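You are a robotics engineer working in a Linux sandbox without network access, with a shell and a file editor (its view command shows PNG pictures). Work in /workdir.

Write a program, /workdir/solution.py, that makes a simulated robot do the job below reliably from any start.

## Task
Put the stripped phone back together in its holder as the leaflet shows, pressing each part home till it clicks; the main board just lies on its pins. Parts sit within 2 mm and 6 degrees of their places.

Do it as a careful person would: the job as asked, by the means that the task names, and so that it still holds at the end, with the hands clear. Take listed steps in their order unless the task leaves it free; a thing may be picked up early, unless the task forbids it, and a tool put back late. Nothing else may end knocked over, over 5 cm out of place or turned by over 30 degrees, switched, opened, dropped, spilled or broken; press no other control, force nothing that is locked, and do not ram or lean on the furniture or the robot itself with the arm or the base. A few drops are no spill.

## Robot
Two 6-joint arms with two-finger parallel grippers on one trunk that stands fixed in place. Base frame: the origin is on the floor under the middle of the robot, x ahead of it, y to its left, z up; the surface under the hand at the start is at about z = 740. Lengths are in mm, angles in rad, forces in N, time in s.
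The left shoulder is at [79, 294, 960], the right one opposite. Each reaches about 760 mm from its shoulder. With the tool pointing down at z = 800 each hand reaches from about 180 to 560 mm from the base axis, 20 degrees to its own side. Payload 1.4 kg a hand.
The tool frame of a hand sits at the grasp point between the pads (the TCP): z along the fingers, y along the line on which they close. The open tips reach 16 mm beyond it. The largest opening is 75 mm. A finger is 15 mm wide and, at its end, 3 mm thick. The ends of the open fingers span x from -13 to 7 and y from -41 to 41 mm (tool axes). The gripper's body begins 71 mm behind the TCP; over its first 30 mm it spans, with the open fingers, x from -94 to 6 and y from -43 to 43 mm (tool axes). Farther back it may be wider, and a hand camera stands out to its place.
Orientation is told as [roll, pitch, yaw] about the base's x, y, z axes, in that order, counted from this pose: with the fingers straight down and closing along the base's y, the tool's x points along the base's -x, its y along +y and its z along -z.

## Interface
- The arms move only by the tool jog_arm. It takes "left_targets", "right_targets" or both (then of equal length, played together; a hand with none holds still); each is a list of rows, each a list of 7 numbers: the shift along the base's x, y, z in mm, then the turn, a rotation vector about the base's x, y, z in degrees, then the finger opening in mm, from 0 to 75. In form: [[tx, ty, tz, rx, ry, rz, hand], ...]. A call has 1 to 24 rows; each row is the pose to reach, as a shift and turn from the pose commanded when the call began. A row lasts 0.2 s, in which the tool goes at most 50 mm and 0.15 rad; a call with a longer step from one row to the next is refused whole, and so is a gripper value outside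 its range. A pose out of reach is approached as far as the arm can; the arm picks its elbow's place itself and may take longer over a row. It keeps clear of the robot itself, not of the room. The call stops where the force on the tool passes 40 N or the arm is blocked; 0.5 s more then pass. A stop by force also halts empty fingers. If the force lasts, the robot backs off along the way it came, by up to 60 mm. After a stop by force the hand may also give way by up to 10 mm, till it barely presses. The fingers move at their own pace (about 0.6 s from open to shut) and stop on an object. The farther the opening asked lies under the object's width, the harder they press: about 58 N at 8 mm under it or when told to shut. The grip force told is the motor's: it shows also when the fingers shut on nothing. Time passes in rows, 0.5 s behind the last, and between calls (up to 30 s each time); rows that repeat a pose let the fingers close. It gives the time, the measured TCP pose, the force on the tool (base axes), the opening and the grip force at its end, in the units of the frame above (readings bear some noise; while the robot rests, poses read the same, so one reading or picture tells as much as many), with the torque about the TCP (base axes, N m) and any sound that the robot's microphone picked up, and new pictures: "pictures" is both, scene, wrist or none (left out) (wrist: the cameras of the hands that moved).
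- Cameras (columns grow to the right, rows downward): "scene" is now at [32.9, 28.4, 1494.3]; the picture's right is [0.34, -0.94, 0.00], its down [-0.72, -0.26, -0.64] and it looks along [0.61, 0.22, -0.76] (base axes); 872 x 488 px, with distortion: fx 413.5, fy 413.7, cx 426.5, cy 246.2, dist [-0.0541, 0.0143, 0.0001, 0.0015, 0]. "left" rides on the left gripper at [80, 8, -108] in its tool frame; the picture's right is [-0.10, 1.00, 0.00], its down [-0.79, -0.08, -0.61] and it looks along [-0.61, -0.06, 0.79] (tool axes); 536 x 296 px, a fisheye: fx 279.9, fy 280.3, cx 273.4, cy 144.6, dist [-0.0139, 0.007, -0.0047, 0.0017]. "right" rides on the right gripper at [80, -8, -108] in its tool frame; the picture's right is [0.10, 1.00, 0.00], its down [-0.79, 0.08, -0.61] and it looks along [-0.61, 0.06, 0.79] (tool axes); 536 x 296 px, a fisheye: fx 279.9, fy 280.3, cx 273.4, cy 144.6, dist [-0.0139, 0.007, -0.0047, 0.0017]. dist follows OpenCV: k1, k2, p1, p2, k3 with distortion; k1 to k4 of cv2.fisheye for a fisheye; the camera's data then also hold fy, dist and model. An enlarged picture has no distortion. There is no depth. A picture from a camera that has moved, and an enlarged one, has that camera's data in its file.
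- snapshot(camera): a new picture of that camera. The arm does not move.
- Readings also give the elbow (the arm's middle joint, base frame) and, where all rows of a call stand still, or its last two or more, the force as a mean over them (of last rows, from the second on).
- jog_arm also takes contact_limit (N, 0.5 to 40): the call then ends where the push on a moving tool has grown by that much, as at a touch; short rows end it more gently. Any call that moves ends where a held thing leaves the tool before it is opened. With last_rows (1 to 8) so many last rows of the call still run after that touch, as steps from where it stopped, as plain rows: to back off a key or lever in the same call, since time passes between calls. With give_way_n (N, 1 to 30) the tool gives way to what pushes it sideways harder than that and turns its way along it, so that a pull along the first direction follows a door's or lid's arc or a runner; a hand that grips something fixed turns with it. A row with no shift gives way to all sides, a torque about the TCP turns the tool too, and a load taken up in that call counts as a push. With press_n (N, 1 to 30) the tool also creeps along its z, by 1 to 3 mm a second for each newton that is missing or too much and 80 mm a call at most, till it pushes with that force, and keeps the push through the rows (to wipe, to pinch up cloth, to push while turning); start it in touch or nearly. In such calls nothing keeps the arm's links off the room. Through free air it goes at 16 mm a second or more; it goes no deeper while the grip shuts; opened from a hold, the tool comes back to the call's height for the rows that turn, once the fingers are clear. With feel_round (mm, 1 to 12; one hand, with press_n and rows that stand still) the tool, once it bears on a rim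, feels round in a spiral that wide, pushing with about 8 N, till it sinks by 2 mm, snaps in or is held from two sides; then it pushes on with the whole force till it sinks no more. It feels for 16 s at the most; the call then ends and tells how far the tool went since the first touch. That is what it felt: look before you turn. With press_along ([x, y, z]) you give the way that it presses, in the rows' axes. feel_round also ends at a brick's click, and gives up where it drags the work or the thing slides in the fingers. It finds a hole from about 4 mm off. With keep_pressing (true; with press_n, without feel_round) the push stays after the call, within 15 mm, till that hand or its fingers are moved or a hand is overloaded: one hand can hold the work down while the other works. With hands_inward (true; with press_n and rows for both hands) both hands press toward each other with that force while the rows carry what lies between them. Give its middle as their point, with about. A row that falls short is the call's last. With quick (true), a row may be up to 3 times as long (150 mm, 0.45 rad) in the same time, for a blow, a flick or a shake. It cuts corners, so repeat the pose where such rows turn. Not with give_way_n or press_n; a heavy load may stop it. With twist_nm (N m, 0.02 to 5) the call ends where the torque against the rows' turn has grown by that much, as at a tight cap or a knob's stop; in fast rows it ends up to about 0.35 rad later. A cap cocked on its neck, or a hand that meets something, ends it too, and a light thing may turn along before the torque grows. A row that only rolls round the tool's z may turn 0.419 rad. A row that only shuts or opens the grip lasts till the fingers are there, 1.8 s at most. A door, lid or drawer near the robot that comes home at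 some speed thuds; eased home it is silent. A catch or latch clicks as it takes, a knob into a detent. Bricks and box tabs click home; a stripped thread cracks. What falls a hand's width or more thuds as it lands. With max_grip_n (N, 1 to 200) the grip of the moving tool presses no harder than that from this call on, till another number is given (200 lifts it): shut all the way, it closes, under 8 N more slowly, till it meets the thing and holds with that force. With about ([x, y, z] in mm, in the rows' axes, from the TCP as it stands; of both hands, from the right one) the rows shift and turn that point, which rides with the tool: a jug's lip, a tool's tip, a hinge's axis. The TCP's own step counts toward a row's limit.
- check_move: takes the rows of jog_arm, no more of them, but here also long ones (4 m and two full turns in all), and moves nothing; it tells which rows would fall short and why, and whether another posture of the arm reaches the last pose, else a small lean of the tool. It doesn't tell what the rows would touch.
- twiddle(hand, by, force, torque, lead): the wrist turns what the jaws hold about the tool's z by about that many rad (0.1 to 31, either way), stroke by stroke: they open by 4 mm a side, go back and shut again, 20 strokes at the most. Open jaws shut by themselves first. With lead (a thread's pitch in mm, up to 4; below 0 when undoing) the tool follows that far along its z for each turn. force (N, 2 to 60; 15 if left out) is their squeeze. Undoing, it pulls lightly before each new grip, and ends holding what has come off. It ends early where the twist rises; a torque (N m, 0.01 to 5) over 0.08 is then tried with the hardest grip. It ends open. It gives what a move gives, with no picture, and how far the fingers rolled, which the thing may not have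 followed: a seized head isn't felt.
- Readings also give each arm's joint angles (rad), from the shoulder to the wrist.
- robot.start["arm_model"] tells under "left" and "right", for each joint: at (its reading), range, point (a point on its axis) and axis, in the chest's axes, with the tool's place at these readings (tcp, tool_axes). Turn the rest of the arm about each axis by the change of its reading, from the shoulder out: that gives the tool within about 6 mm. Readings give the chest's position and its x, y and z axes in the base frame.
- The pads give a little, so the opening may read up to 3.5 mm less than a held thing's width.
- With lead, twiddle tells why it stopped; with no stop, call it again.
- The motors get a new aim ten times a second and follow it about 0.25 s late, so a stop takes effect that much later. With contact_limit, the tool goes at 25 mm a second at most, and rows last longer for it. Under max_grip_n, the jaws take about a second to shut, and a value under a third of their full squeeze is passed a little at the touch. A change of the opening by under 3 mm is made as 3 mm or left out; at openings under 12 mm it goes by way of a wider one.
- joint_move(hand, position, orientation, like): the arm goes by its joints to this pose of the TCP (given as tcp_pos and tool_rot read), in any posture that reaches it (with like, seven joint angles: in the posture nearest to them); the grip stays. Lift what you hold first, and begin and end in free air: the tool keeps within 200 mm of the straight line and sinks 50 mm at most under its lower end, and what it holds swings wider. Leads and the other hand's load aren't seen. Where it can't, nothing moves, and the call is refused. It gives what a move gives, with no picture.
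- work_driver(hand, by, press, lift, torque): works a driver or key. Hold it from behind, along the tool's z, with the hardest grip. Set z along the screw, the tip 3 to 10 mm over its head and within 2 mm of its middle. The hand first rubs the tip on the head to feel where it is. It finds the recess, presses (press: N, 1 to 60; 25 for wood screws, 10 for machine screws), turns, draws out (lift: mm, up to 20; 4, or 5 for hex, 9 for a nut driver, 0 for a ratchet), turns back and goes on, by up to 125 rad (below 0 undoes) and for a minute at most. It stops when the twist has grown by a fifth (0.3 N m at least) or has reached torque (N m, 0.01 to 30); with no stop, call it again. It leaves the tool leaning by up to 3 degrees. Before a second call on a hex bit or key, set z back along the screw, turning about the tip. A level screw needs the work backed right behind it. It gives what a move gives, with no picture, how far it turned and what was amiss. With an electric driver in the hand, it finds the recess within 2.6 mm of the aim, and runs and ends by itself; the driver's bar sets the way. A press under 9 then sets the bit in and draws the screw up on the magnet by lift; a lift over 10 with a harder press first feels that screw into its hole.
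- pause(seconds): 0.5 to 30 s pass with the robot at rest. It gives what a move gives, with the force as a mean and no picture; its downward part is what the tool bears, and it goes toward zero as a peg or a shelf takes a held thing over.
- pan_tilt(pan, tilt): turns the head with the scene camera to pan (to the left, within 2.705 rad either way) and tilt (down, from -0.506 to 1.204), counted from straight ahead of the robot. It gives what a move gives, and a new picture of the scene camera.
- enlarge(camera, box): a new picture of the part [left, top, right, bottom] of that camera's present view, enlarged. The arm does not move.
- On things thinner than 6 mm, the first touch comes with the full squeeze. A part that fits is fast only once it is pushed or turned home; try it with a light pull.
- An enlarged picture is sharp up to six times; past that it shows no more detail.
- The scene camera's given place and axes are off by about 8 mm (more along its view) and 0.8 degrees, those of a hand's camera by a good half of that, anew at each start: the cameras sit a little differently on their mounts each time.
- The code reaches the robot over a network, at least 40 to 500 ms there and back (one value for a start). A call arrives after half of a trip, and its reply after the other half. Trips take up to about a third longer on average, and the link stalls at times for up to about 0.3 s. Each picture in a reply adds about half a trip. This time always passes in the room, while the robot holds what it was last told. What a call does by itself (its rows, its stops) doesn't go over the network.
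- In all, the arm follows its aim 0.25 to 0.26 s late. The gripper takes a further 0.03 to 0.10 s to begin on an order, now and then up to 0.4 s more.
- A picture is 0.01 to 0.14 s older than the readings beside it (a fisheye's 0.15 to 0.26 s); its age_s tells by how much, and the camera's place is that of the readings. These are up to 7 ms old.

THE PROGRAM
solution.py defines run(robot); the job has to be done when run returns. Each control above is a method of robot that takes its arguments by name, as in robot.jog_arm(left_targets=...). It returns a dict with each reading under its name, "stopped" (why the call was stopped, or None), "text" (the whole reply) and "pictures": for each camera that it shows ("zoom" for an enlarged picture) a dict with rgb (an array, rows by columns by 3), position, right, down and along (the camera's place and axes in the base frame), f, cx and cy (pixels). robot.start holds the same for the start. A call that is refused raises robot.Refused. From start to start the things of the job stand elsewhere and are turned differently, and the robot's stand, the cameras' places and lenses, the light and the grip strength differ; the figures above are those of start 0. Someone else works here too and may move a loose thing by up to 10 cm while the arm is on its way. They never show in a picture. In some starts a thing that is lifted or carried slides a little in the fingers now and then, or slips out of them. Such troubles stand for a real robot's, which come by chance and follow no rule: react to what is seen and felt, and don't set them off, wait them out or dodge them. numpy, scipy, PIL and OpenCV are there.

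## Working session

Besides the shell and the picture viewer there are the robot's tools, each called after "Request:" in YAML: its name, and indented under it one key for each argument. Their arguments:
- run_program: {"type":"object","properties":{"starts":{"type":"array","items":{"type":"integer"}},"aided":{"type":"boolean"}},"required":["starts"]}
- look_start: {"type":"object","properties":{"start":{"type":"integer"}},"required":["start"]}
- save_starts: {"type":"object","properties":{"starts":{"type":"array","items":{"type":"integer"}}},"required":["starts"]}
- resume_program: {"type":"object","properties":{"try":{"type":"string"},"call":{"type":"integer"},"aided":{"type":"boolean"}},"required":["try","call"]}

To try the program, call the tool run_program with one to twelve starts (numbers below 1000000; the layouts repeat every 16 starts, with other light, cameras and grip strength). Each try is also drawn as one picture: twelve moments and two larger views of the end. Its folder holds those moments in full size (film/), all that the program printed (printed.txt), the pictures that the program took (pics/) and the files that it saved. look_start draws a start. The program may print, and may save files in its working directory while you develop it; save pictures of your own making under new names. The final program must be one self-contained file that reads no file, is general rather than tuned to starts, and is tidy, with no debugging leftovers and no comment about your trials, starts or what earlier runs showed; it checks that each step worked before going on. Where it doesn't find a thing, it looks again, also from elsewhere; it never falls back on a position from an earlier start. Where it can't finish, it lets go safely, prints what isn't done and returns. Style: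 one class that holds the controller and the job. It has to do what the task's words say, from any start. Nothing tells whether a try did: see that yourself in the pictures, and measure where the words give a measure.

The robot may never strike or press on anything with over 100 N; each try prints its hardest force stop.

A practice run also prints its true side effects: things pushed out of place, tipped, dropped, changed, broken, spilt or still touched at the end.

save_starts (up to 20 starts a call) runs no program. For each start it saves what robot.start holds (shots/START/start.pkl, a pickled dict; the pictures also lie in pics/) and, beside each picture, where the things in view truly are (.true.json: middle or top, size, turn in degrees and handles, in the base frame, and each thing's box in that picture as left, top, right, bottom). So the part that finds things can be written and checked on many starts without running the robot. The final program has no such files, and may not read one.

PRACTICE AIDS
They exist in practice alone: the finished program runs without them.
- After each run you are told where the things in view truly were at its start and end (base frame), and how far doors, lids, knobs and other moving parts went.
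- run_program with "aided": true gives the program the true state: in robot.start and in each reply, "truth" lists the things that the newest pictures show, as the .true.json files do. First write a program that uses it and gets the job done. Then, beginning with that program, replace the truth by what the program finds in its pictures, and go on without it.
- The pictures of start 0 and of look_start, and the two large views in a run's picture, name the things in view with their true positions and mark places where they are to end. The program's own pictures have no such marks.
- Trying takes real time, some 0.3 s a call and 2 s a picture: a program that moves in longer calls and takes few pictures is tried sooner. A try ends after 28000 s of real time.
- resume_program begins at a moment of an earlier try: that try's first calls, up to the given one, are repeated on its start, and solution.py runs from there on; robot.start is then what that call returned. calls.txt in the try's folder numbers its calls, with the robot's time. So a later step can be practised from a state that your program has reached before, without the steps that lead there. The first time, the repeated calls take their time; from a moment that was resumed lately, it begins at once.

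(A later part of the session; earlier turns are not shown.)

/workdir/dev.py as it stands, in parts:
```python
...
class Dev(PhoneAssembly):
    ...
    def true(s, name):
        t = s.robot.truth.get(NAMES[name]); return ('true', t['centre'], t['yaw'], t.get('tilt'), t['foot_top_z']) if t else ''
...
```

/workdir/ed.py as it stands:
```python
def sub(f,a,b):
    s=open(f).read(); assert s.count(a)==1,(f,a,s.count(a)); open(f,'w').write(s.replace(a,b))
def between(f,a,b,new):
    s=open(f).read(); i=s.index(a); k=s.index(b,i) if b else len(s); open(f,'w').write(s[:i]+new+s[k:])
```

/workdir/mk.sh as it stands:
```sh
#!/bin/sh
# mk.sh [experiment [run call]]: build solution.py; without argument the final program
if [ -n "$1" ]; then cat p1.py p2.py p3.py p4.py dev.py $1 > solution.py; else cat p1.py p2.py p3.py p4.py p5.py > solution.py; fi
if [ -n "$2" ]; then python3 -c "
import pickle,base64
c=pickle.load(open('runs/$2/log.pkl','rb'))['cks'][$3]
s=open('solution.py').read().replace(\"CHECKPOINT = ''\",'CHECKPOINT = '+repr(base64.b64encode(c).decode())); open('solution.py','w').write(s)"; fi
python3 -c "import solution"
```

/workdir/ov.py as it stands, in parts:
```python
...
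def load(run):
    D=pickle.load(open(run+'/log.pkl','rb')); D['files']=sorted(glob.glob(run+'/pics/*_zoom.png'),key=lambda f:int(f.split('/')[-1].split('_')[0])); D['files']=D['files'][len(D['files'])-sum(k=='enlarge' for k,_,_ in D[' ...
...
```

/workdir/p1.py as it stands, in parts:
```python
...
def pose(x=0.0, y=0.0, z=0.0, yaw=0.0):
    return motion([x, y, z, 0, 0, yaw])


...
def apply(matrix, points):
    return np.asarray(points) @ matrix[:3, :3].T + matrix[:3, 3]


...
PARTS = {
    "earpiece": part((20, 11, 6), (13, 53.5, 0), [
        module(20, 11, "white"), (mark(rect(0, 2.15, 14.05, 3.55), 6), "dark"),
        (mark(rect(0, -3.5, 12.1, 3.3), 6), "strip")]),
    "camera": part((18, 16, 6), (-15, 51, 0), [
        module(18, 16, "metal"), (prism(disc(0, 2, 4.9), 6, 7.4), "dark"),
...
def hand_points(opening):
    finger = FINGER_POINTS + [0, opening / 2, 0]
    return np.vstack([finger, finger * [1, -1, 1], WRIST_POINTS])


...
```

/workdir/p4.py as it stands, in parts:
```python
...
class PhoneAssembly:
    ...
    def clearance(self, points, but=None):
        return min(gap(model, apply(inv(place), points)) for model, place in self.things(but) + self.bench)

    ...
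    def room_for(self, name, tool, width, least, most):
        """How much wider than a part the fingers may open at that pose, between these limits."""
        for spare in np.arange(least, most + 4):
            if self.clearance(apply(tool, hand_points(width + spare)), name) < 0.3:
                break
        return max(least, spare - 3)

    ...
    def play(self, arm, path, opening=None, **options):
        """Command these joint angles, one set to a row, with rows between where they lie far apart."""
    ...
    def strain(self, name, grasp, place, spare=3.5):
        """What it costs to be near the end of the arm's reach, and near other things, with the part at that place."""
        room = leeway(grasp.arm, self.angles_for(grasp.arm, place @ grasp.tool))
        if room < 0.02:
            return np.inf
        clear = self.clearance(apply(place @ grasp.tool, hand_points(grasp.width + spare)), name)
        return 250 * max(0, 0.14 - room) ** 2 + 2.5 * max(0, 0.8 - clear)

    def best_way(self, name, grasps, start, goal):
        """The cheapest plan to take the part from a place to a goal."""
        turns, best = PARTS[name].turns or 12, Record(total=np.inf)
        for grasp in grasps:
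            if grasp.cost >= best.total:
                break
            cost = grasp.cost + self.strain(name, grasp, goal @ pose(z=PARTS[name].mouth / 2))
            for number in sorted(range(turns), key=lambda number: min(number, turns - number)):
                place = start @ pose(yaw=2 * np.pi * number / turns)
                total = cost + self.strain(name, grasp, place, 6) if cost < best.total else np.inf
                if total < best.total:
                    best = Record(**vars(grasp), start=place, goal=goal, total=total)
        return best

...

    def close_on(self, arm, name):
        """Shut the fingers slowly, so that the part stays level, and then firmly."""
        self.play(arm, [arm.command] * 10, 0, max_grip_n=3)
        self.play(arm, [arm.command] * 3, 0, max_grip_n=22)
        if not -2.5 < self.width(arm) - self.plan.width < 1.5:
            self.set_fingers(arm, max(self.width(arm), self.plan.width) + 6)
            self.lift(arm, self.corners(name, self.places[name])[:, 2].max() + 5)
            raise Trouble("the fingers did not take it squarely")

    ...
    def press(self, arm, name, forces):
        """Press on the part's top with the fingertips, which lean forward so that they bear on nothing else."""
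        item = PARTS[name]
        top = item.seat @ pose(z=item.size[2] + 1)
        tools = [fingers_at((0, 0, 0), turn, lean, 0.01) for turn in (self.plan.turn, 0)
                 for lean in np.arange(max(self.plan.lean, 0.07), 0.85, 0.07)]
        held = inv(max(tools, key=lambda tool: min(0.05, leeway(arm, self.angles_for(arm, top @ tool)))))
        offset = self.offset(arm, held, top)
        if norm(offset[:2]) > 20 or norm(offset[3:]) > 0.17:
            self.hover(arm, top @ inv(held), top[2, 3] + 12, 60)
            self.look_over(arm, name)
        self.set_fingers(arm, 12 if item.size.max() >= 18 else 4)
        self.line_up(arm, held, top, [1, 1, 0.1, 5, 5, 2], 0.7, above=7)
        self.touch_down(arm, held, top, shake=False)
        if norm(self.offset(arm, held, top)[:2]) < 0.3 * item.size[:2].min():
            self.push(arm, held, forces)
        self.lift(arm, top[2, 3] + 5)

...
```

```bash
cd /workdir && cat p2.py p3.py p5.py && cat dev.py x0.py x7.py ed.py
```

```text
# ------------------------------------------------------------------------------------------ vision

def view_of(picture):
    """An enlarged picture as a pinhole view."""
    return Record(rgb=cv2.GaussianBlur(picture["rgb"].astype(np.float32), (0, 0), 0.8), f=picture["f"],
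                  centre=np.array([picture["cx"], picture["cy"]]), size=np.array(picture["rgb"].shape[1::-1]),
                  given=camera_of(picture))


def camera_of(picture):
    return axes_at([picture["right"], picture["down"], picture["along"]], picture["position"])


def project(view, points):
    return points[..., :2] / np.maximum(points[..., 2:], 5) * view.f + view.centre


def rays_of(view, spots):
    return np.c_[(spots - view.centre) / view.f, np.ones(len(spots))]


def inside(view, spots, margin=5):
    return ((spots > margin) & (spots < view.size - margin)).all(-1)


def render(scene, rays):
    """What the camera's rays meet among (model, pose) pairs: its depth, pair, solid, material and tone."""
    met = Record(depth=np.full(len(rays), 1e6), pair=np.full(len(rays), -1), solid=np.zeros(len(rays), int),
                 material=np.zeros(len(rays), int), shade=np.zeros(len(rays)))
    for index, (model, place) in enumerate(scene):
        back = inv(place)
        depth, solid, level = trace(model, back[None, :3, 3], rays @ back[:3, :3].T)
        near = depth < met.depth
        met.depth[near], met.pair[near], met.solid[near] = depth[near], index, solid[near]
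        met.material[near], met.shade[near] = model.materials[solid[near]], model.shade * (1 - level[near])
    met.tone = TONES[met.material] - np.outer(met.shade, [1, 0, 0])
    return met


def samples_of(view, place, edges, counts):
    """Points on edges that are in the picture, with their spots and normals there and how a twist moves them."""
    edge = np.repeat(np.arange(len(counts)), counts)
    share = (np.arange(len(edge)) - (np.cumsum(counts) - counts)[edge] + 0.5) / counts[edge]
    along = edges[edge, 1] - edges[edge, 0]
    points = edges[edge, 0] + along * share[:, None]
    seen = apply(place, points)
    spots = project(view, seen)
    normals = (project(view, apply(place, points + 1e-3 * along)) - spots)[:, ::-1] * [-1, 1]
    normals /= norm(normals, axis=1, keepdims=True) + 1e-12
    scale = view.f / seen[:, 2]
    pull = np.c_[normals, -(normals * seen[:, :2]).sum(1) / seen[:, 2]] @ place[:3, :3] * scale[:, None]
    samples = Record(edge=edge, points=points, depth=seen[:, 2], spots=spots, normals=normals, scale=scale,
                     slopes=np.c_[pull, np.cross(points, pull)])
    return only(samples, inside(view, spots) & (seen[:, 2] > 30))


def only(record, kept):
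    return Record(**{key: value[kept] for key, value in vars(record).items()})


def outline(view, model, place, others=()):
    """Samples of the model's edges that show, each with the step in tone that is expected across it."""
    ends = project(view, apply(place, model.edges))
    counts = np.clip(norm(ends[:, 1] - ends[:, 0], axis=1) / 8 + 0.82, 0, 80).astype(int)
    samples = samples_of(view, place, model.edges, counts)
    sides = [render([(model, place), *others], rays_of(view, samples.spots + way * samples.normals))
             for way in (-0.4, 0.4)]
    own = [(side.pair == 0) & (side.solid == model.owners[samples.edge]) & (np.abs(side.depth - samples.depth) < 0.8)
           for side in sides]
    hidden = [(side.depth < samples.depth - 0.8) | (MATERIALS[side.material] == "hand") for side in sides]
    samples.step = sides[1].tone - sides[0].tone
    samples.unsure = (SHINY[sides[0].material] | SHINY[sides[1].material]) & (np.abs(samples.step[:, 0]) < 0.7)
    toward = inv(place)[:3, 3] - samples.points
    shaded = (model.feet[samples.edge] & (np.abs(sides[0].depth - sides[1].depth) < 0.6)
              & (toward[:, 2] < 0.9 * norm(toward, axis=1)))
    crease = own[0] & samples.unsure & (np.abs(samples.step[:, 0]) > 0.37)
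    border = (own[0] != own[1]) & (norm(samples.step, axis=1) > 0.2)
    return only(samples, (crease | border) & ~hidden[0] & ~hidden[1] & ~shaded)


def finger_outline(view, opening, place):
    """Samples of the outlines of both fingers, for the tool at that place."""
    edges = np.array([stretch[:2] for stretch in FINGER_OUTLINE]) + [0, opening / 2, 0]
    samples = samples_of(view, place, np.vstack([edges, edges[:, ::-1] * [1, -1, 1]]),
                         np.array([stretch[2] for stretch in FINGER_OUTLINE] * 2))
    samples.step = np.tile([1.0, 0, 0], (len(samples.edge), 1))
    samples.unsure = np.zeros(len(samples.edge), bool)
    return samples


def profiles(view, samples, reach):
    """Across each sample: the offsets, the picture's slope there, and how well that is the expected step."""
    offsets = np.arange(-reach - 1, reach + 1.1)
    lines = samples.spots[:, None] + offsets[:, None] * samples.normals[:, None]
    aside = samples.normals[:, None, ::-1] * [1, -1]
    colours = sum(pixels(view.rgb, lines + way * aside) for way in (-2, 0, 2)) / 3
    tone = tones(colours)
    change = tone[:, 2:] - tone[:, :-2]
    way = samples.step * ~np.outer(samples.unsure, [True, False, False])
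    free = 0.5 * samples.unsure
    match = (change @ way[..., None])[..., 0] + np.abs(change[..., 0]) * free[:, None]
    return offsets[1:-1], colours[:, 2:] - colours[:, :-2], match / np.hypot(norm(way, axis=1), free)[:, None]


def sweep(view, samples, spread, reach):
    """The twist within that spread that lays the samples best on edges, sought three directions at a time."""
    offsets, _, match = profiles(view, samples, reach)
    match = np.clip(match, 0, 0.15) + 0.1 * np.clip(match, 0, 1)
    match = cv2.GaussianBlur(match, (2 * (reach // 4) + 1, 1), reach / 12 + 0.3)
    root = np.linalg.cholesky(spread)
    _, sizes, ways = np.linalg.svd(samples.slopes @ root, full_matrices=False)
    ways = ways @ root.T * np.minimum(3, 0.7 * reach * np.sqrt(len(match)) / (sizes + 1e-9))[:, None]
    grid = np.mgrid[-1:1:17j, -1:1:17j, -1:1:13j].reshape(3, -1).T
    best = np.zeros(6)
    for first, span in ((0, 1), (3, 1), (0, 0.3), (2, 0.4)):
        twists = best + span * grid @ ways[first:first + 3]
        index = np.clip(np.rint(twists @ samples.slopes.T - offsets[0]).astype(int), 0, len(offsets) - 1)
        score = match[np.arange(len(match)), index].mean(1)
        best = twists[np.argmax(score * (1 - 0.01 * ((twists @ inv(spread)) * twists).sum(1)))]
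    return best


def edge_offsets(view, samples, reach):
    """Where the edge within each sample's reach lies, and whether there is one."""
    offsets, slope, match = profiles(view, samples, np.rint(np.max(reach)) + 1)
    rows, far = np.arange(len(match)), np.abs(offsets) / np.rint(reach).reshape(-1, 1)
    peak = np.where(far <= 1, match * np.exp(-0.5 * far ** 2), -9)[:, 1:-1].argmax(1) + 1
    found = match[rows, peak] > 0.04
    height = (slope @ slope[rows, peak][..., None])[..., 0]
    for _ in range(2):
        peak = np.clip(peak + height[rows[:, None], peak[:, None] + [-1, 0, 1]].argmax(1) - 1, 1, len(offsets) - 2)
    before, top, after = (height[rows, peak + k] for k in (-1, 0, 1))
    found &= (top >= before) & (top >= after)
    return offsets[peak] + 0.5 * (before - after) / np.minimum(before - 2 * top + after, -1e-9), found


def fit(view, sampler, guess, spread):
    """Fit the edges that the sampler gives for a pose to the picture, near a guess with that covariance.
    Edges may seem shifted toward their dark side, and the whole thing a little swollen: both are fitted along.
    Gives the pose, its covariance, and the share and number of the samples that agree."""
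    result = Record(place=guess, prior=spread, spread=spread, share=0.0, count=0)
    samples = sampler(guess)
    if len(samples.edge) < 12:
        return result
    reach = min(60, 3 * np.sqrt(np.mean((samples.slopes @ spread) * samples.slopes) * 6))
    place, narrowing = guess, 1.0
    while reach * narrowing > 5 and len(samples.edge) >= 12:
        place = place @ motion(sweep(view, samples, spread * narrowing ** 2, int(reach * narrowing) + 2))
        samples = sampler(place)
        narrowing *= 0.4
    prior = np.diag(np.r_[np.zeros(6), 4.0, 200.0])
    prior[:6, :6] = inv(spread)
    for stage, units in enumerate((4.5, 3, 3)):
        if len(samples.edge) < 12:
            return result
        unit = np.maximum(1, 0.18 * samples.scale)
        reach = np.rint(units * unit)
        offsets, found = edge_offsets(view, samples, reach)
        outward = samples.points - samples.points.mean(0)
        matrix = np.c_[samples.slopes, -np.tanh(3 * samples.step[:, 0]) * ~samples.unsure,
                       (samples.slopes[:, :3] * outward).sum(1) / norm(outward, axis=1).mean()]
        start = np.r_[twist_of(inv(place) @ guess), 0, 0]
        noise = 0.25 + np.bincount(samples.edge)[samples.edge] * ((0.04 * samples.scale) ** 2 + 0.02)
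        change = np.zeros(8)
        for width in (1, 0.6, 0.4, 0.3, 0.3, 0.3):
            weights = found / (1 + ((offsets - matrix @ change) / (width * reach)) ** 2) ** 2 / noise
            information = matrix.T * weights @ matrix
            change = solve(information + prior, matrix.T @ (weights * offsets) + prior @ start)
        place = place @ motion(change[:6])
        agree = found & (np.abs(offsets - matrix @ change) < 1.2 * unit)
        samples = sampler(place) if stage == 0 else moved(samples, change[:6])
    return Record(place=place, prior=spread, spread=inv(information + prior)[:6, :6], share=agree.mean(),
                  count=len(agree))


def moved(samples, twist):
    samples.spots = samples.spots + samples.normals * (samples.slopes @ twist)[:, None]
    return samples


def evidence(view, model, place, others):
    """How well the model at that place explains what the other things leave unexplained there, up to 1."""
    spots = project(view, apply(place, model.edges.reshape(-1, 3)))
    margin = 0.2 * np.ptp(spots, axis=0)
    grid = np.dstack(np.meshgrid(*np.linspace(spots.min(0) - margin, spots.max(0) + margin, 40).T))
    shown = inside(view, grid).ravel()
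    rays = rays_of(view, grid.reshape(-1, 2)[shown])
    there, absent = render([(model, place), *others], rays), render(others, rays)
    own = there.pair == 0
    if own.sum() < 100 or own.all():
        return 0.0
    seen = tones(pixels(view.rgb, grid)).reshape(-1, 3)[shown]
    seen -= np.clip(np.median((seen - there.tone)[~own], axis=0), -0.3, 0.3)
    for met in (there, absent):
        faces = (met.pair * len(COLOURS) + met.material) * 2 + (met.shade > 0.2)
        for face in np.unique(faces[SHINY[met.material]]):
            met.tone[faces == face] += np.clip(np.median((seen - met.tone)[faces == face], axis=0), -0.5, 0.5)
    misfits = [np.tanh((((seen - met.tone) * [1, 0.7, 0.7]) ** 2).sum(1) / 0.6) for met in (there, absent)]
    return 1 - (misfits[0].mean() + 0.02) / (misfits[1].mean() + 0.02)


def mosaic(view, tiles):
    """A view, magnified and overlaid with closer ones from the same place."""
    zoom = tiles[0].f / view.f
    rgb = cv2.resize(view.rgb, None, fx=zoom, fy=zoom)
    whole = Record(rgb=rgb, f=tiles[0].f, centre=(view.centre + 0.5) * zoom - 0.5, size=np.array(rgb.shape[1::-1]),
                   given=view.given)
    for tile in tiles:
        ratio = whole.f / tile.f
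        cv2.warpAffine(tile.rgb, np.c_[ratio * np.eye(2), whole.centre - ratio * tile.centre], tuple(whole.size),
                       rgb, borderMode=cv2.BORDER_TRANSPARENT)
    return whole


def search(view, item, middle, span, swing=np.pi, count=1):
    """The likeliest poses of an item that lies on the level of a pose, within a span of it: the picture is
    laid flat on the item's top and matched with a drawing of the item, turned all ways."""
    cell = min(item.size[:2].mean() / 20, 2.5)
    half = int(norm(item.size[:2]) / 2 / cell + 7)
    level = middle @ pose(z=item.size[2])

    def grid(nx, ny):
        y, x = np.mgrid[-ny:ny + 1, -nx:nx + 1] * cell
        return apply(level, np.dstack([x, y, 0 * x]))

    steps = (np.array(span) / cell).astype(int)
    spots = project(view, grid(*steps + half))
    blur = 0.35 * cell * view.f / level[2, 3]
    flat = cv2.GaussianBlur(tones(pixels(cv2.GaussianBlur(view.rgb, (0, 0), blur), spots)), (0, 0), 0.6)
    slope = np.array(np.gradient(flat, axis=(0, 1))) * inside(view, spots, 2)[..., None]
    slope /= np.sqrt((slope ** 2).sum((0, 3), keepdims=True) + 0.05 ** 2)
    feature = -(np.gradient(slope[0], axis=0) + np.gradient(slope[1], axis=1)).astype(np.float32)
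    rays = grid(half, half).reshape(-1, 3)
    best = np.zeros(2 * steps[::-1] + 1, np.float32)
    angles = np.zeros_like(best)
    swing = min(swing, np.pi / item.turns) if item.turns else 0
    for angle in np.linspace(-swing, swing, 2 * int(np.ceil(swing / 0.132)) + 1):
        met = render([(item.model, middle @ pose(yaw=angle))], rays)
        for gleam in (0.4, -0.5) if SHINY[item.model.materials[0]] else (0,):
            drawing = met.tone - TONES[0] + np.outer(SHINY[met.material], [gleam, 0, 0])
            drawing = cv2.GaussianBlur(drawing.reshape(2 * half + 1, -1, 3).astype(np.float32), (0, 0), 0.7)
            weight = np.sqrt((np.array(np.gradient(drawing, axis=(0, 1))) ** 2).sum((0, 3))).sum()
            score = cv2.matchTemplate(feature, drawing, cv2.TM_CCORR) / weight
            angles[score > best] = angle
            best = np.maximum(best, score)
    found = []
    for _ in range(count):
        _, score, _, (x, y) = cv2.minMaxLoc(best)
        found.append((score, middle @ pose(*(np.array([x, y]) - steps) * cell, 0, angles[y, x])))
        cv2.circle(best, (x, y), 8, 0, -1)
    return found


# -------------------------------------------------------------------------------------- kinematics

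JOINTS = [0, 1, 3, 4, 5, 6]
SHOULDER = np.arange(6) == 1
STIFFNESS = np.array([80, 80, 85, 16, 8, 8]) * 1e3
FRICTION = np.array([[17, 60, 32, 21, 18, 21], [17, 47, 30, 21, 18, 21]]) * 1e-3
SCATTER = np.array([1.5, 4.0, 6.0, 2.8, 1.8, 1.6]) * 1e-3
PULSE_SHARE = np.array([0.42, 0.62, 0.58, 0.42, 0.37, 0.37])
SLIDING_SHARE = np.array([0.3, 0.5, 0.4, 0.55, 0.55, 0.5])


def forward(arm, angles):
    """The tool's pose in the base frame, and the twist of the TCP for each joint."""
    chain, axes, points = arm.chest, [], []
    for axis, point, turn in zip(arm.axes, arm.points, angles - arm.zero):
        axes.append(chain[:3, :3] @ axis)
        points.append(apply(chain, point))
        step = motion([0, 0, 0, *axis * turn])
        step[:3, 3] = point - step[:3, :3] @ point
        chain = chain @ step
    tool = chain @ arm.tool
    return tool, np.vstack([np.cross(axes, tool[:3, 3] - points).T, np.transpose(axes)])


def shift_and_turn(start, end):
    return np.r_[end[:3, 3] - start[:3, 3], twist_of(end @ inv(start))[3:]]


def backward(arm, target, angles=(0.3, 0.8, 1.3, 0.8, 1.57, 0)):
    """The joint angles for a pose in the base frame, or None."""
    angles, weights = np.array(angles, float), np.repeat([1, 200], 3)
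    for _ in range(40):
        tool, jacobian = forward(arm, angles)
        error, jacobian = weights * shift_and_turn(tool, target), jacobian * weights[:, None]
        if norm(error) < 0.01:
            return angles
        step = solve(jacobian.T @ jacobian + 20 * np.eye(6), jacobian.T @ error)
        angles = angles + step * min(1, 0.4 / np.abs(step).max())
        angles[2] = max(angles[2], 0.05)
    return None


def leeway(arm, angles):
    """How far the joints are from the ends of their working range; the elbow needs three times as much."""
    if angles is None:
        return -1.0
    return (np.minimum(angles - arm.low, arm.high - angles) / [1, 1, 3, 1, 1, 1]).min()


def tool_read(reading, name):
    turn = Rotation.from_euler("xyz", reading[name + "_tool_rot"]).as_matrix() @ np.diag([-1, 1, -1])
    return axes_at(turn.T, reading[name + "_tcp_pos"])


def run(robot):
    PhoneAssembly(robot).run()


import pickle, time, base64, traceback
CHECKPOINT = ''
np.set_printoptions(precision=2, suppress=True, linewidth=200)
NAMES = {'main board': 'main board', 'shield': 'processor shield', 'camera': 'camera unit', 'earpiece': 'earpiece unit', 'charging port': 'charging port unit',
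         'loudspeaker': 'loudspeaker unit', 'motor': 'vibration motor', 'battery': 'slim battery', 'back cover': 'back cover'}


class Counting:
    def __init__(s, robot):
        s.r = robot; s.start = robot.start; s.Refused = robot.Refused; s.calls = 0; s.zooms = 0; s.truth = {}; s.log = []; s.real = []
    def __getattr__(s, k):
        def call(**kw):
            t = time.time(); r = getattr(s.r, k)(**kw); s.real.append(time.time() - t); s.calls += 1; s.zooms += k == 'enlarge'
            for t in r.get('truth') or []: s.truth[t['name']] = t
            s.log.append((k, kw, {a: b for a, b in r.items() if a != 'pictures'}))
            return r
        return call


def fmt(w):
    if isinstance(w, tuple): return '(' + ' '.join(map(fmt, w)) + ')'
    if isinstance(w, np.ndarray) and w.shape == (6,): return '[' + ' '.join(f'{v:.1f}' for v in w * [1, 1, 1, 57.3, 57.3, 57.3]) + ']'
    if isinstance(w, (float, np.floating)): return f'{w:.2f}'
    return str(w)


class Dev(PhoneAssembly):
    def __init__(s, robot):
        s.fits = []; s.t0 = time.time(); s.moves = []; s.cks = {}; s.extra = []
        if CHECKPOINT:
            s.__dict__.update(pickle.loads(base64.b64decode(CHECKPOINT))); s.robot = Counting(robot); s.robot.calls = s.call0
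            if s.__dict__.get('plan') and s.plan.arm.load and np.allclose(s.plan.arm.load.goal, PARTS[s.plan.arm.load.name].seat): s.plan.arm.load.goal = PARTS[s.plan.arm.load.name].seat
        else: super().__init__(Counting(robot))
    def keep(s):
        d = {k: v for k, v in s.__dict__.items() if k not in ('robot', 'fits', 't0', 'moves', 'cks', 'extra')}
        d['reading'] = {k: v for k, v in s.reading.items() if k != 'pictures'}; d['call0'] = s.robot.calls
        s.cks[s.robot.calls] = pickle.dumps(d)
    def true(s, name):
        t = s.robot.truth.get(NAMES[name]); return ('true', t['centre'], t['yaw'], t.get('tilt'), t['foot_top_z']) if t else ''
    def note(s, *w):
        print(f'[{s.robot.calls} {s.reading["time"]:.0f}s]', *map(fmt, w))
    def next_step(s, name):
        s.keep(); s.note('-- step', name); super().next_step(name)
    def match(s, view, name, others, guess, *priors):
        r = super().match(view, name, others, guess, *priors); prior = r.prior
        keys = {id(s.phone): 'holder', id(FINGER): 'finger', id(PALM): 'palm', **{id(p.model): n for n, p in PARTS.items()}}
        s.fits.append(dict(n=s.robot.zooms - 1, call=s.robot.calls, name=name, done=tuple(s.done), others=[(keys.get(id(m), m), p) for m, p in others], guess=guess, prior=prior, place=r.place, share=r.share))
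        s.note(f'    fit#{len(s.fits) - 1}', (name or 'H') + ('' if prior is priors[0] else ' WIDE'), r.share, r.count, twist_of(inv(guess) @ r.place), 'sd', np.sqrt(np.diag(r.spread))[:3])
        return r
    def nudge(s, arm, step):
        before = s.joints(arm); fr = arm.friction.copy()
        super().nudge(arm, step)
        s.moves.append((arm.name, step, s.joints(arm) - before, fr, s.robot.calls))
    def take(s, reading):
        super().take(reading)
        if reading.get('heard'): s.note('HEARD', reading['heard'])
        if reading.get('stopped'): s.note('STOPPED', reading['stopped'], [s.width(a) for a in s.arms])
    def line_up(s, arm, held, goal, weights, tolerance, above=0.0):
        c = s.robot.calls
        try: super().line_up(arm, held, goal, weights, tolerance, above)
        finally: s.note('  lined', s.robot.calls - c, s.offset(arm, held, goal))
    def make_plan(s, name):
        t = time.process_time(); p = super().make_plan(name)
        s.note('PLAN', name, p.arm.name, round(np.degrees(p.turn)), round(np.degrees(p.lean)), p.total, 'from', twist_of(p.start), 'to', twist_of(p.goal), 'cpu', time.process_time() - t); return p
    def close_on(s, arm, name):
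        try: super().close_on(arm, name)
        finally: s.note('  gripped', [(r[arm.name + '_opening'], r[arm.name + '_gripper_force']) for _, _, r in s.robot.log[-2:]], s.offset(arm, inv(s.plan.tool) @ s.plan.frame, s.places[name] @ s.plan.frame))
    def touch_down(s, arm, held, goal, shake=True):
        super().touch_down(arm, held, goal, shake); s.note('  down', s.offset(arm, held, goal), s.reading[arm.name + '_contact_force'])
    def look_over(s, arm, name):
        v = super().look_over(arm, name)
        if arm.load: s.note('  seen', s.offset(arm, arm.load.place, PARTS[name].seat), s.true(name))
        return v
    def inspect(s, arm, name):
        super().inspect(arm, name); s.note('  INSPECTED', twist_of(inv(PARTS[name].seat) @ s.places[name]), s.astray(name, s.places[name]), s.true(name))
    def play(s, arm, path, opening=None, **o):
        super().play(arm, path, opening, **o)
        f = s.reading.get(arm.name + '_mean force')
        if f and f[2] > 12: s.note('  force', f, ((arm.command - arm.angles) * 1e3).round().astype(int).tolist())
    def calibrate(s, arm):
        super().calibrate(arm); s.note('CALIBRATED', s.state[:4], (s.state[arm.offsets] * 1e3).round().astype(int).tolist(), s.state[arm.slack])
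    def find(s, name):
        super().find(name); s.note('FOUND', name, twist_of(s.places[name]), s.true(name))
    def save(s):
        s.keep()
        pickle.dump(dict(fits=s.fits, moves=s.moves, log=s.robot.log, state=s.state, extra=s.extra, cks=s.cks, real=s.robot.real), open('log.pkl', 'wb'))
        print('calls', s.robot.calls, 'zooms', s.robot.zooms, 'sim', s.reading['time'], 'real', round(time.time() - s.t0), 'cpu', round(time.process_time()))


def run(robot):
    import sys
    out = sys.stdout; sys.stdout = open('notes.txt', 'w')
    job = Dev(robot)
    try: job.run()
    except Exception: traceback.print_exc(file=sys.stdout)
    finally:
        job.save(); sys.stdout.close(); sys.stdout = out
        print(*open('notes.txt').read().splitlines()[-2:], sep='\n')

SEQ = dict(A=(35, 31.5, 28), B=(32.5, 29.3), C=(29,), D=(33, 30, 27))

class X(Dev):
    def trial(s, arm, name, mode, dx, dz):
        plan = s.plan; held = inv(plan.tool) @ plan.frame; goal = s.places[name] @ plan.frame
        s.line_up(arm, held, goal @ pose(x=dx, z=dz), [0.6, 0.5, 0.9, 10, 10, 10], 0.5)
        off = s.offset(arm, held, goal); out = []
        def rec(): t = s.true(name); out.append((s.width(arm), s.reading[arm.name + '_gripper_force'], t[3], t[4][1]))
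        for o in SEQ[mode]:
            s.play(arm, [arm.command] * 3, o, max_grip_n=22)
            if o < 32: rec()
        s.play(arm, [arm.command] * 3, 0, max_grip_n=22); rec()
        s.note('=====', mode, dx, dz, off, out)
        s.set_fingers(arm, 36); s.set_fingers(arm, 50)
    def close_on(s, arm, name):
        for dz in (0, -1, 0, -1):
            for dx in (0, 1.0, -1.0):
                for mode in SEQ:
                    try: s.trial(arm, name, mode, dx, dz)
                    except Trouble as e:
                        print(e); s.set_fingers(arm, 50); s.jolted = False
                    if s.true(name)[1][2] < 753: raise KeyboardInterrupt
        raise KeyboardInterrupt


def run(robot):
    import sys
    out = sys.stdout; sys.stdout = open('notes.txt', 'w')
    job = X(robot)
    try: job.pick('shield')
    except KeyboardInterrupt: pass
    finally: job.save(); sys.stdout.close(); sys.stdout = out
def sub(f,a,b):
    s=open(f).read(); assert s.count(a)==1,(f,a,s.count(a)); open(f,'w').write(s.replace(a,b))
def between(f,a,b,new):
    s=open(f).read(); i=s.index(a); k=s.index(b,i) if b else len(s); open(f,'w').write(s[:i]+new+s[k:])
```

```bash
cd /workdir; ls shots; python3 - <<'E'
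import json,glob
for s in range(16):
    try:
        t=json.load(open(glob.glob(f'shots/{s}/pics/*scene.true.json')[0]))
    except Exception as e: print(s,e); continue
    L=t if isinstance(t,list) else t.get('things',t)
    print(s,[(x['name'][:8],x.get('yaw')) for x in L])
E
```

```text
0
1
10
11
12
13
14
15
2
3
4
5
6
7
8
9
0 [('main boa', -80.0), ('processo', -58.0), ('camera u', -108.0), ('earpiece', -78.0), ('charging', -160.0), ('loudspea', -65.0), ('vibratio', -90.0), ('slim bat', -106.0), ('back cov', -90.0), ('clamped ', -90.0), ('beige jo', -90.0)]
1 [('main boa', -80.0), ('processo', -58.0), ('camera u', -108.0), ('earpiece', -78.0), ('charging', -160.0), ('loudspea', -65.0), ('vibratio', -90.0), ('slim bat', -106.0), ('back cov', -90.0), ('clamped ', -90.0), ('beige jo', -90.0)]
2 [('main boa', -80.0), ('processo', -58.0), ('camera u', -108.0), ('earpiece', -78.0), ('charging', -160.0), ('loudspea', -65.0), ('vibratio', -90.0), ('slim bat', -106.0), ('back cov', -90.0), ('clamped ', -90.0), ('beige jo', -90.0)]
3 [('main boa', -80.0), ('processo', -58.0), ('camera u', -108.0), ('earpiece', -78.0), ('charging', -160.0), ('loudspea', -65.0), ('vibratio', -90.0), ('slim bat', -106.0), ('back cov', -90.0), ('clamped ', -90.0), ('beige jo', -90.0)]
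4 [('main boa', -80.0), ('processo', -58.0), ('camera u', -108.0), ('earpiece', -78.0), ('charging', -160.0), ('loudspea', -65.0), ('vibratio', -90.0), ('slim bat', -106.0), ('back cov', -90.0), ('clamped ', -90.0), ('beige jo', -90.0)]
5 [('main boa', -80.0), ('processo', -58.0), ('camera u', -108.0), ('earpiece', -78.0), ('charging', -160.0), ('loudspea', -65.0), ('vibratio', -90.0), ('slim bat', -106.0), ('back cov', -90.0), ('clamped ', -90.0), ('beige jo', -90.0)]
6 [('main boa', -80.0), ('processo', -58.0), ('camera u', -108.0), ('earpiece', -78.0), ('charging', -160.0), ('loudspea', -65.0), ('vibratio', -90.0), ('slim bat', -106.0), ('back cov', -90.0), ('clamped ', -90.0), ('beige jo', -90.0)]
7 [('main boa', -80.0), ('processo', -58.0), ('camera u', -108.0), ('earpiece', -78.0), ('charging', -160.0), ('loudspea', -65.0), ('vibratio', -90.0), ('slim bat', -106.0), ('back cov', -90.0), ('clamped ', -90.0), ('beige jo', -90.0)]
8 [('main boa', -80.0), ('processo', -58.0), ('camera u', -108.0), ('earpiece', -78.0), ('charging', -160.0), ('loudspea', -65.0), ('vibratio', -90.0), ('slim bat', -106.0), ('back cov', 12.0), ('clamped ', -90.0), ('beige jo', -90.0)]
9 [('main boa', -80.0), ('processo', -58.0), ('camera u', -108.0), ('earpiece', -78.0), ('charging', -160.0), ('loudspea', -65.0), ('vibratio', -90.0), ('slim bat', -106.0), ('back cov', -90.0), ('clamped ', -90.0), ('beige jo', -90.0)]
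10 [('main boa', -80.0), ('processo', -58.0), ('camera u', -108.0), ('earpiece', -78.0), ('charging', -160.0), ('loudspea', -65.0), ('vibratio', -90.0), ('slim bat', -106.0), ('back cov', -56.0), ('clamped ', -90.0), ('beige jo', -90.0)]
11 [('main boa', -80.0), ('processo', -58.0), ('camera u', -108.0), ('earpiece', -78.0), ('charging', -160.0), ('loudspea', -65.0), ('vibratio', -90.0), ('slim bat', -106.0), ('back cov', -90.0), ('clamped ', -90.0), ('beige jo', -90.0)]
12 [('main boa', -80.0), ('processo', -58.0), ('camera u', -108.0), ('earpiece', -78.0), ('charging', -160.0), ('loudspea', -65.0), ('vibratio', -90.0), ('slim bat', -106.0), ('back cov', -90.0), ('clamped ', -90.0), ('beige jo', -90.0)]
13 [('main boa', -80.0), ('processo', -58.0), ('camera u', -108.0), ('earpiece', -78.0), ('charging', -160.0), ('loudspea', -65.0), ('vibratio', -90.0), ('slim bat', -106.0), ('back cov', 83.0), ('clamped ', -90.0), ('beige jo', -90.0)]
14 [('main boa', -80.0), ('processo', -58.0), ('camera u', -108.0), ('earpiece', -78.0), ('charging', -160.0), ('loudspea', -65.0), ('vibratio', -90.0), ('slim bat', -106.0), ('back cov', -13.0), ('clamped ', -90.0), ('beige jo', -90.0)]
15 [('main boa', -80.0), ('processo', -58.0), ('camera u', -108.0), ('earpiece', -78.0), ('charging', -160.0), ('loudspea', -65.0), ('vibratio', -90.0), ('slim bat', -106.0), ('back cov', -90.0), ('clamped ', -90.0), ('beige jo', -90.0)]
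```

```bash
cd /workdir && ls runs | tail -30; cat st.py gs.py rel.py last.py; df -h /workdir | tail -1
```

```text
027_start62
027_start63
028_start63
029_start63
030_start64
030_start65
031_start66
031_start67
032_start68
032_start69
032_start70
032_start71
032_start72
032_start73
032_start74
032_start75
032_start76
032_start77
032_start78
032_start79
033_start68
033_start69
033_start70
033_start71
033_start76
033_start77
033_start78
033_start79
034_start70
035_start69
# per part: calls used, presses, troubles
import sys,re,glob
for r in sorted(glob.glob('runs/'+sys.argv[1]+'*')):
    L=open(r+'/notes.txt').read().splitlines(); out=[];cur=None;n=0
    for l in L:
        m=re.match(r'\[(\d+) ',l); n=int(m[1]) if m else n
        m=re.search(r'-- step (.*)',l)
        if m and (not cur or cur['name']!=m[1]): cur=dict(name=m[1],a=n,ev=''); out.append(cur)
        if not cur: continue
        cur['b']=n
        for k,c in (('gripped','G'),('  down','d'),('INSPECTED','i'),('HEARD snap','!'),('HEARD pop','<pop>'),('HEARD thud','<thud>'),('STOPPED','S'),('WIDE','w'),('slipped','<slip>'),('line up','<line>'),('not where','<lost>'),('not clear','<unclear>'),('guides','<guides>'),('squarely','<square>'),('out of reach','<reach>'),('FOUND','F')):
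            if k in l: cur['ev']+=c
    print(r[5:],L[-2][:30] if len(L)>1 else '', L[-1]); print('   ',' | '.join(f"{c['name'].split()[-1][:5]} {c['a']}+{c['b']-c['a']} {c['ev'][:70]}" for c in out))
# gs.py batch... : true tilt of parts right after each grip
import pickle,sys,glob,re,numpy as np
NAMES = {'main board': 'main board', 'shield': 'processor shield', 'camera': 'camera unit', 'earpiece': 'earpiece unit', 'charging port': 'charging port unit',
         'loudspeaker': 'loudspeaker unit', 'motor': 'vibration motor', 'battery': 'slim battery', 'back cover': 'back cover'}
want=[a for a in sys.argv[1:] if not a[0].isdigit()]
for b in [a for a in sys.argv[1:] if a[0].isdigit()]:
  for r in sorted(glob.glob(f'runs/{b}_start*')):
    try: D=pickle.load(open(r+'/log.pkl','rb'))
    except Exception: continue
    c0=min(D['cks'])
    for l in open(r+'/notes.txt' if glob.glob(r+'/notes.txt') else r+'/printed.txt'):
        m=re.match(r'\[(\d+) \d+s\] PLAN (.*) (left|right) (\d+) (-?\d+) ',l)
        if m: name,arm,turn,lean=m.groups()[1:]
        m=re.match(r'\[(\d+) \d+s\]   gripped (.*)',l)
        if m and any(w in name for w in want):
            n=int(m.group(1)); out=[]
            for i in range(n-2,n+3):
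                k,kw,rr=D['log'][i-1-c0]
                t=[x for x in rr.get('truth') or [] if x['name']==NAMES[name]]
                out.append(f"{t[0]['tilt']}/{t[0]['centre'][2]:.0f}" if t else '-')
            print(r[5:],n,name,arm,turn,lean,m.group(2),*out)
import pickle,glob,re,sys,numpy as np
# opening spare and hand jump at each release
for b in sys.argv[1:]:
  for r in sorted(glob.glob(f'/workdir/runs/{b}_*')):
    D=pickle.load(open(r+'/log.pkl','rb')); L=[x for x in D['log'] if x[0]=='jog_arm']; out=[]
    for i in range(1,len(L)-1):
        k,kw,rr=L[i]
        h='left' if 'left_targets' in kw else 'right'
        prev=L[i-1][2]
        if prev[h+'_gripper_force']>12 and rr[h+'_gripper_force']<3 and kw[h+'_targets'][-1][6]>5:
            d=np.array(rr[h+'_tcp_pos'])-prev[h+'_tcp_pos']
            out.append(f"{h[0]}{prev[h+'_opening']:.0f}+{kw[h+'_targets'][-1][6]-prev[h+'_opening']:.0f}({d[0]:.1f},{d[1]:.1f},{d[2]:.1f})")
    print(r[-7:],*out)
import sys,glob,cv2,numpy as np
# last.py run n0 n1 cols size : montage of pictures n0..n1 (python slice) of a run
run=sys.argv[1]; fs=sorted(glob.glob(f'runs/{run}/pics/*.png'))
a,b=int(sys.argv[2]),int(sys.argv[3]); cols=int(sys.argv[4]); S=int(sys.argv[5])
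fs=fs[a:b if b else None]
T=[]
for f in fs:
    im=cv2.imread(f); k=S/max(im.shape[:2]); im=cv2.resize(im,None,fx=k,fy=k,interpolation=cv2.INTER_AREA)
    t=np.zeros((S,S,3),np.uint8); t[:im.shape[0],:im.shape[1]]=im[:S,:S]
    cv2.putText(t,f.split('/')[-1][:-4],(3,14),0,0.45,(255,0,255),1); T.append(t)
while len(T)%cols: T.append(np.zeros_like(T[0]))
cv2.imwrite('pics/v.png',np.vstack([np.hstack(T[i:i+cols]) for i in range(0,len(T),cols)]))
/dev/vda        252G  4.5G   77G   6% /
```

```bash
cd /workdir && python3 - <<'E'
from ed import *
between('p4.py','    def close_on(self, arm, name):','        if not -2.5 <','''    def close_on(self, arm, name):
        """Shut the fingers in small steps, so that the part stays level."""
        for opening in (self.plan.width + 3, self.plan.width, 0):
            self.play(arm, [arm.command] * 3, opening, max_grip_n=22)
''')
sub('p4.py','''        for spare in np.arange(least, most + 4):
            if self.clearance(apply(tool, hand_points(width + spare)), name) < 0.3:
                break
''','''        needed = min(0.3, self.clearance(apply(tool, hand_points(width)), name) - 0.3)
        for spare in np.arange(least, most + 4):
            if self.clearance(apply(tool, hand_points(width + spare)), name) < needed:
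                break
''')
sub('p4.py',"np.arange(max(self.plan.lean, 0.07), 0.85, 0.07)","np.arange(np.clip(self.plan.lean, 0.07, 0.6), 0.85, 0.07)")
sub('p4.py','''            for number in sorted(range(turns), key=lambda number: min(number, turns - number)):
                place = start @ pose(yaw=2 * np.pi * number / turns)
                total = cost + self.strain(name, grasp, place, 6) if cost < best.total else np.inf
''','''            for number in sorted(range(turns), key=lambda number: min(number, turns - number)):
                place = start @ pose(yaw=2 * np.pi * number / turns)
                total = cost + 0.8 * bool(number and not PARTS[name].turns)
                total += self.strain(name, grasp, place, 6) if total < best.total else np.inf
''')
E
grep -h "PLAN motor" runs/033*/notes.txt runs/03[01]*/notes.txt; grep -h "PLAN" runs/033_start78/notes.txt; cat pa.py pr.py
```

```text
[149 259s] PLAN motor left 75 -14 -0.29 from [-105.0 -55.2 -22.5 -0.0 -0.0 0.0] to [-17.5 -52.0 0.0 0.0 0.0 0.0] cpu 0.11
[161 303s] PLAN motor left 75 -18 -0.19 from [-104.4 -55.2 -22.5 0.0 -0.0 0.0] to [-17.5 -52.0 0.0 0.0 0.0 0.0] cpu 1.21
[170 264s] PLAN motor left 75 -22 -0.11 from [-103.8 -55.2 -22.5 -0.0 -0.0 -0.0] to [-17.5 -52.0 0.0 0.0 0.0 0.0] cpu 1.56
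[165 280s] PLAN motor left 75 -18 -0.22 from [-105.0 -55.8 -22.5 0.0 0.0 -0.0] to [-17.5 -52.0 0.0 0.0 0.0 0.0] cpu 0.84
[185 262s] PLAN motor left 75 -22 -0.08 from [-104.4 -55.8 -22.5 0.0 -0.0 0.0] to [-17.5 -52.0 0.0 0.0 0.0 0.0] cpu 1.93
[165 246s] PLAN motor left 75 -14 -0.28 from [-104.4 -55.2 -22.5 -0.0 -0.0 -0.0] to [-17.5 -52.0 0.0 0.0 0.0 0.0] cpu 0.42
[196 295s] PLAN motor right 300 -18 -0.22 from [-105.0 -55.2 -22.5 -0.0 -0.0 -150.0] to [-17.5 -52.0 0.0 0.0 0.0 0.0] cpu 0.86
[208 315s] PLAN motor left 75 -14 -0.29 from [-105.0 -55.8 -22.5 0.0 -0.0 0.0] to [-17.5 -52.0 0.0 0.0 0.0 0.0] cpu 0.13
[221 339s] PLAN motor left 75 -14 -0.29 from [-104.4 -55.2 -22.5 -0.0 -0.0 -0.0] to [-17.5 -52.0 0.0 0.0 0.0 0.0] cpu 0.12
[242 373s] PLAN motor left 75 -14 -0.29 from [-98.9 -80.2 -30.5 0.0 0.0 0.3] to [-17.5 -52.0 0.0 0.0 0.0 0.0] cpu 0.11
[226 420s] PLAN motor left 75 -22 -0.11 from [-104.4 -54.6 -22.5 -0.0 -0.0 -0.0] to [-17.5 -52.0 0.0 0.0 0.0 0.0] cpu 1.52
[247 463s] PLAN motor left 75 -22 -0.11 from [-101.0 -79.5 -30.5 0.0 0.0 -0.2] to [-17.5 -52.0 0.0 0.0 0.0 0.0] cpu 1.59
[250 468s] PLAN motor left 75 -22 -0.11 from [-101.3 -79.5 -30.5 0.0 0.0 179.7] to [-17.5 -52.0 0.0 0.0 0.0 0.0] cpu 1.49
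[273 457s] PLAN motor left 75 -14 -0.29 from [-104.4 -55.8 -22.5 0.0 -0.0 -0.0] to [-17.5 -52.0 0.0 0.0 0.0 0.0] cpu 0.12
[293 492s] PLAN motor left 75 -14 -0.29 from [-70.7 -36.6 -30.0 0.0 0.0 0.0] to [-17.5 -52.0 0.0 0.0 0.0 0.0] cpu 0.12
[34 63s] PLAN earpiece right 0 22 0.52 from [105.4 69.0 -22.5 -0.0 0.0 15.0] to [13.0 53.5 0.0 0.0 0.0 0.0] cpu 1.06
[74 115s] PLAN camera left 0 34 0.80 from [-105.4 65.4 -22.5 -0.0 -0.0 -15.0] to [-100.0 40.0 -30.5 0.0 0.0 0.0] cpu 5.96
[96 158s] PLAN camera right 0 34 0.80 from [-100.9 39.0 -30.5 0.0 0.0 -0.7] to [-15.0 51.0 0.0 0.0 0.0 0.0] cpu 1.18
[155 239s] PLAN charging port right 0 2 0.07 from [108.5 9.3 -22.5 -0.0 -0.0 -67.5] to [0.0 -52.0 0.0 0.0 0.0 0.0] cpu 0.40
[196 295s] PLAN motor right 300 -18 -0.22 from [-105.0 -55.2 -22.5 -0.0 -0.0 -150.0] to [-17.5 -52.0 0.0 0.0 0.0 0.0] cpu 0.86
[240 364s] PLAN loudspeaker right 90 -10 -0.20 from [105.4 -50.4 -22.5 -0.0 0.0 22.5] to [17.5 -51.0 0.0 0.0 0.0 0.0] cpu 0.12
[289 431s] PLAN main board right 0 26 1.20 from [-180.2 -66.5 -22.5 -0.0 0.0 7.5] to [0.0 28.0 2.4 0.0 0.0 0.0] cpu 1.28
[327 479s] PLAN shield right 0 30 0.71 from [-104.4 6.0 -22.5 -0.0 0.0 30.0] to [0.0 28.0 4.0 0.0 0.0 0.0] cpu 1.44
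[367 534s] PLAN battery right 0 10 0.25 from [184.8 28.8 -22.5 -0.0 -0.0 -15.0] to [0.0 -13.0 0.0 0.0 0.0 0.0] cpu 0.73
[399 572s] PLAN battery right 0 10 0.25 from [151.0 38.0 -22.0 0.0 0.0 -7.5] to [0.0 -13.0 0.0 0.0 0.0 0.0] cpu 0.56
[402 580s] PLAN battery right 270 -18 -0.21 from [153.8 42.3 -26.9 -2.5 -12.4 -9.7] to [160.0 -40.0 -30.5 0.0 0.0 0.0] cpu 8.57
[417 614s] PLAN battery right 0 10 0.25 from [159.4 -41.3 -30.5 0.0 0.0 -0.3] to [0.0 -13.0 0.0 0.0 0.0 0.0] cpu 0.63
[453 668s] PLAN back cover right 0 42 1.33 from [-205.0 17.5 -30.5 0.0 0.0 75.0] to [0.0 0.0 0.0 0.0 0.0 0.0] cpu 0.65
[505 735s] PLAN back cover right 0 10 0.25 from [0.0 -0.2 1.3 -0.0 -0.1 0.2] to [0.0 0.0 0.0 0.0 0.0 0.0] cpu 0.32
import pickle,sys,glob,numpy as np
np.set_printoptions(precision=2,suppress=True,linewidth=220)
S=[];G=[];Q=[];H=[];F=[];PREV=[]
for f in sorted(glob.glob('runs/'+sys.argv[1]+'*/log.pkl')):
    D=pickle.load(open(f,'rb')); c0=min(D['cks']); last=None
    for m in D['moves']:
        r=D['log'][m[4]-1-c0][2]; q=np.array(r[m[0]+'_joint angles'])[[0,1,3,4,5,6]]
        if abs(q[5])<1.95 and q[2]>0.45 and abs(q[3])<1.45 and not('start15' in f and m[4]>290) and not ('start13' in f and 130<m[4]<660):
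            S.append(m[1]*1e3);G.append(m[2]*1e3);Q.append(q);H.append(f[-18:]+m[0]); PREV.append(last is not None and last==m[4]-1)
        last=m[4]
S,G,Q,H,PREV=map(np.array,(S,G,Q,H,PREV)); print(len(S))
for j in range(6):
    on=S[:,j]!=0
    for lab,k in(('+',S[:,j]>0),('-',S[:,j]<0),('0',~on),('0 first',~on&~PREV)):
        e=(G-S)[k,j]; print(j,lab,k.sum(),'mean %.1f sd %.1f med %.1f mad %.1f'%(e.mean(),e.std(),np.median(e),np.median(abs(e-np.median(e)))*1.48),end=' | ')
    print()
X=np.c_[np.ones(len(S)),np.maximum(np.sign(S),0),np.minimum(np.sign(S),0)*-1]
for j in range(6):
    k=S[:,j]==0; b=np.linalg.lstsq(X[k],G[k,j],rcond=None)[0]; print(j,'const %.1f'%b[0],'+',b[1:7],'-',b[7:],'res %.1f'%(G[k,j]-X[k]@b).std())
k=S[:,2]==0
print([ (h[:-0 or None][-16:],round(G[k&(H==h),2].mean(),1),round(G[k&(H==h),2].std(),1)) for h in sorted(set(H))])
# pr.py batch: presses with their plan, landing and outcome
import re,sys,glob
rows=[]
for r in sorted(sum((glob.glob('runs/'+a+'*') for a in sys.argv[1:]),[])):
    L=open(r+'/notes.txt').read().split('\n'); plan=None; insp=None
    for i,l in enumerate(L):
        m=re.search(r'PLAN (.*) (left|right) (-?\d+) (-?\d+) ',l)
        if m: plan=m.groups()
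        if 'INSPECTED' in l: insp=re.search(r'\[(\S+ \S+ \S+)',l.split('INSPECTED')[1]).group(1)
        if '  down' in l and i+1<len(L) and ('force' in L[i+1] or 'HEARD' in L[i+1]):
            n=0; snap=False
            for x in L[i+1:i+8]:
                if 'force' in x: n+=1
                elif 'HEARD' in x: snap=snap or 'snap' in x
                else: break
            rows.append((plan[0],int(plan[3]),plan[1][0],plan[2],r[5:],'insp',insp,'down',l.split('down')[1].split(']')[0],n,'SNAP' if snap else '-')); insp=None
for x in sorted(rows,key=lambda x:x[:5]): print(*x)
```

```bash
cd /workdir && ./mk.sh x0.py && echo ok
```

```text
ok
```

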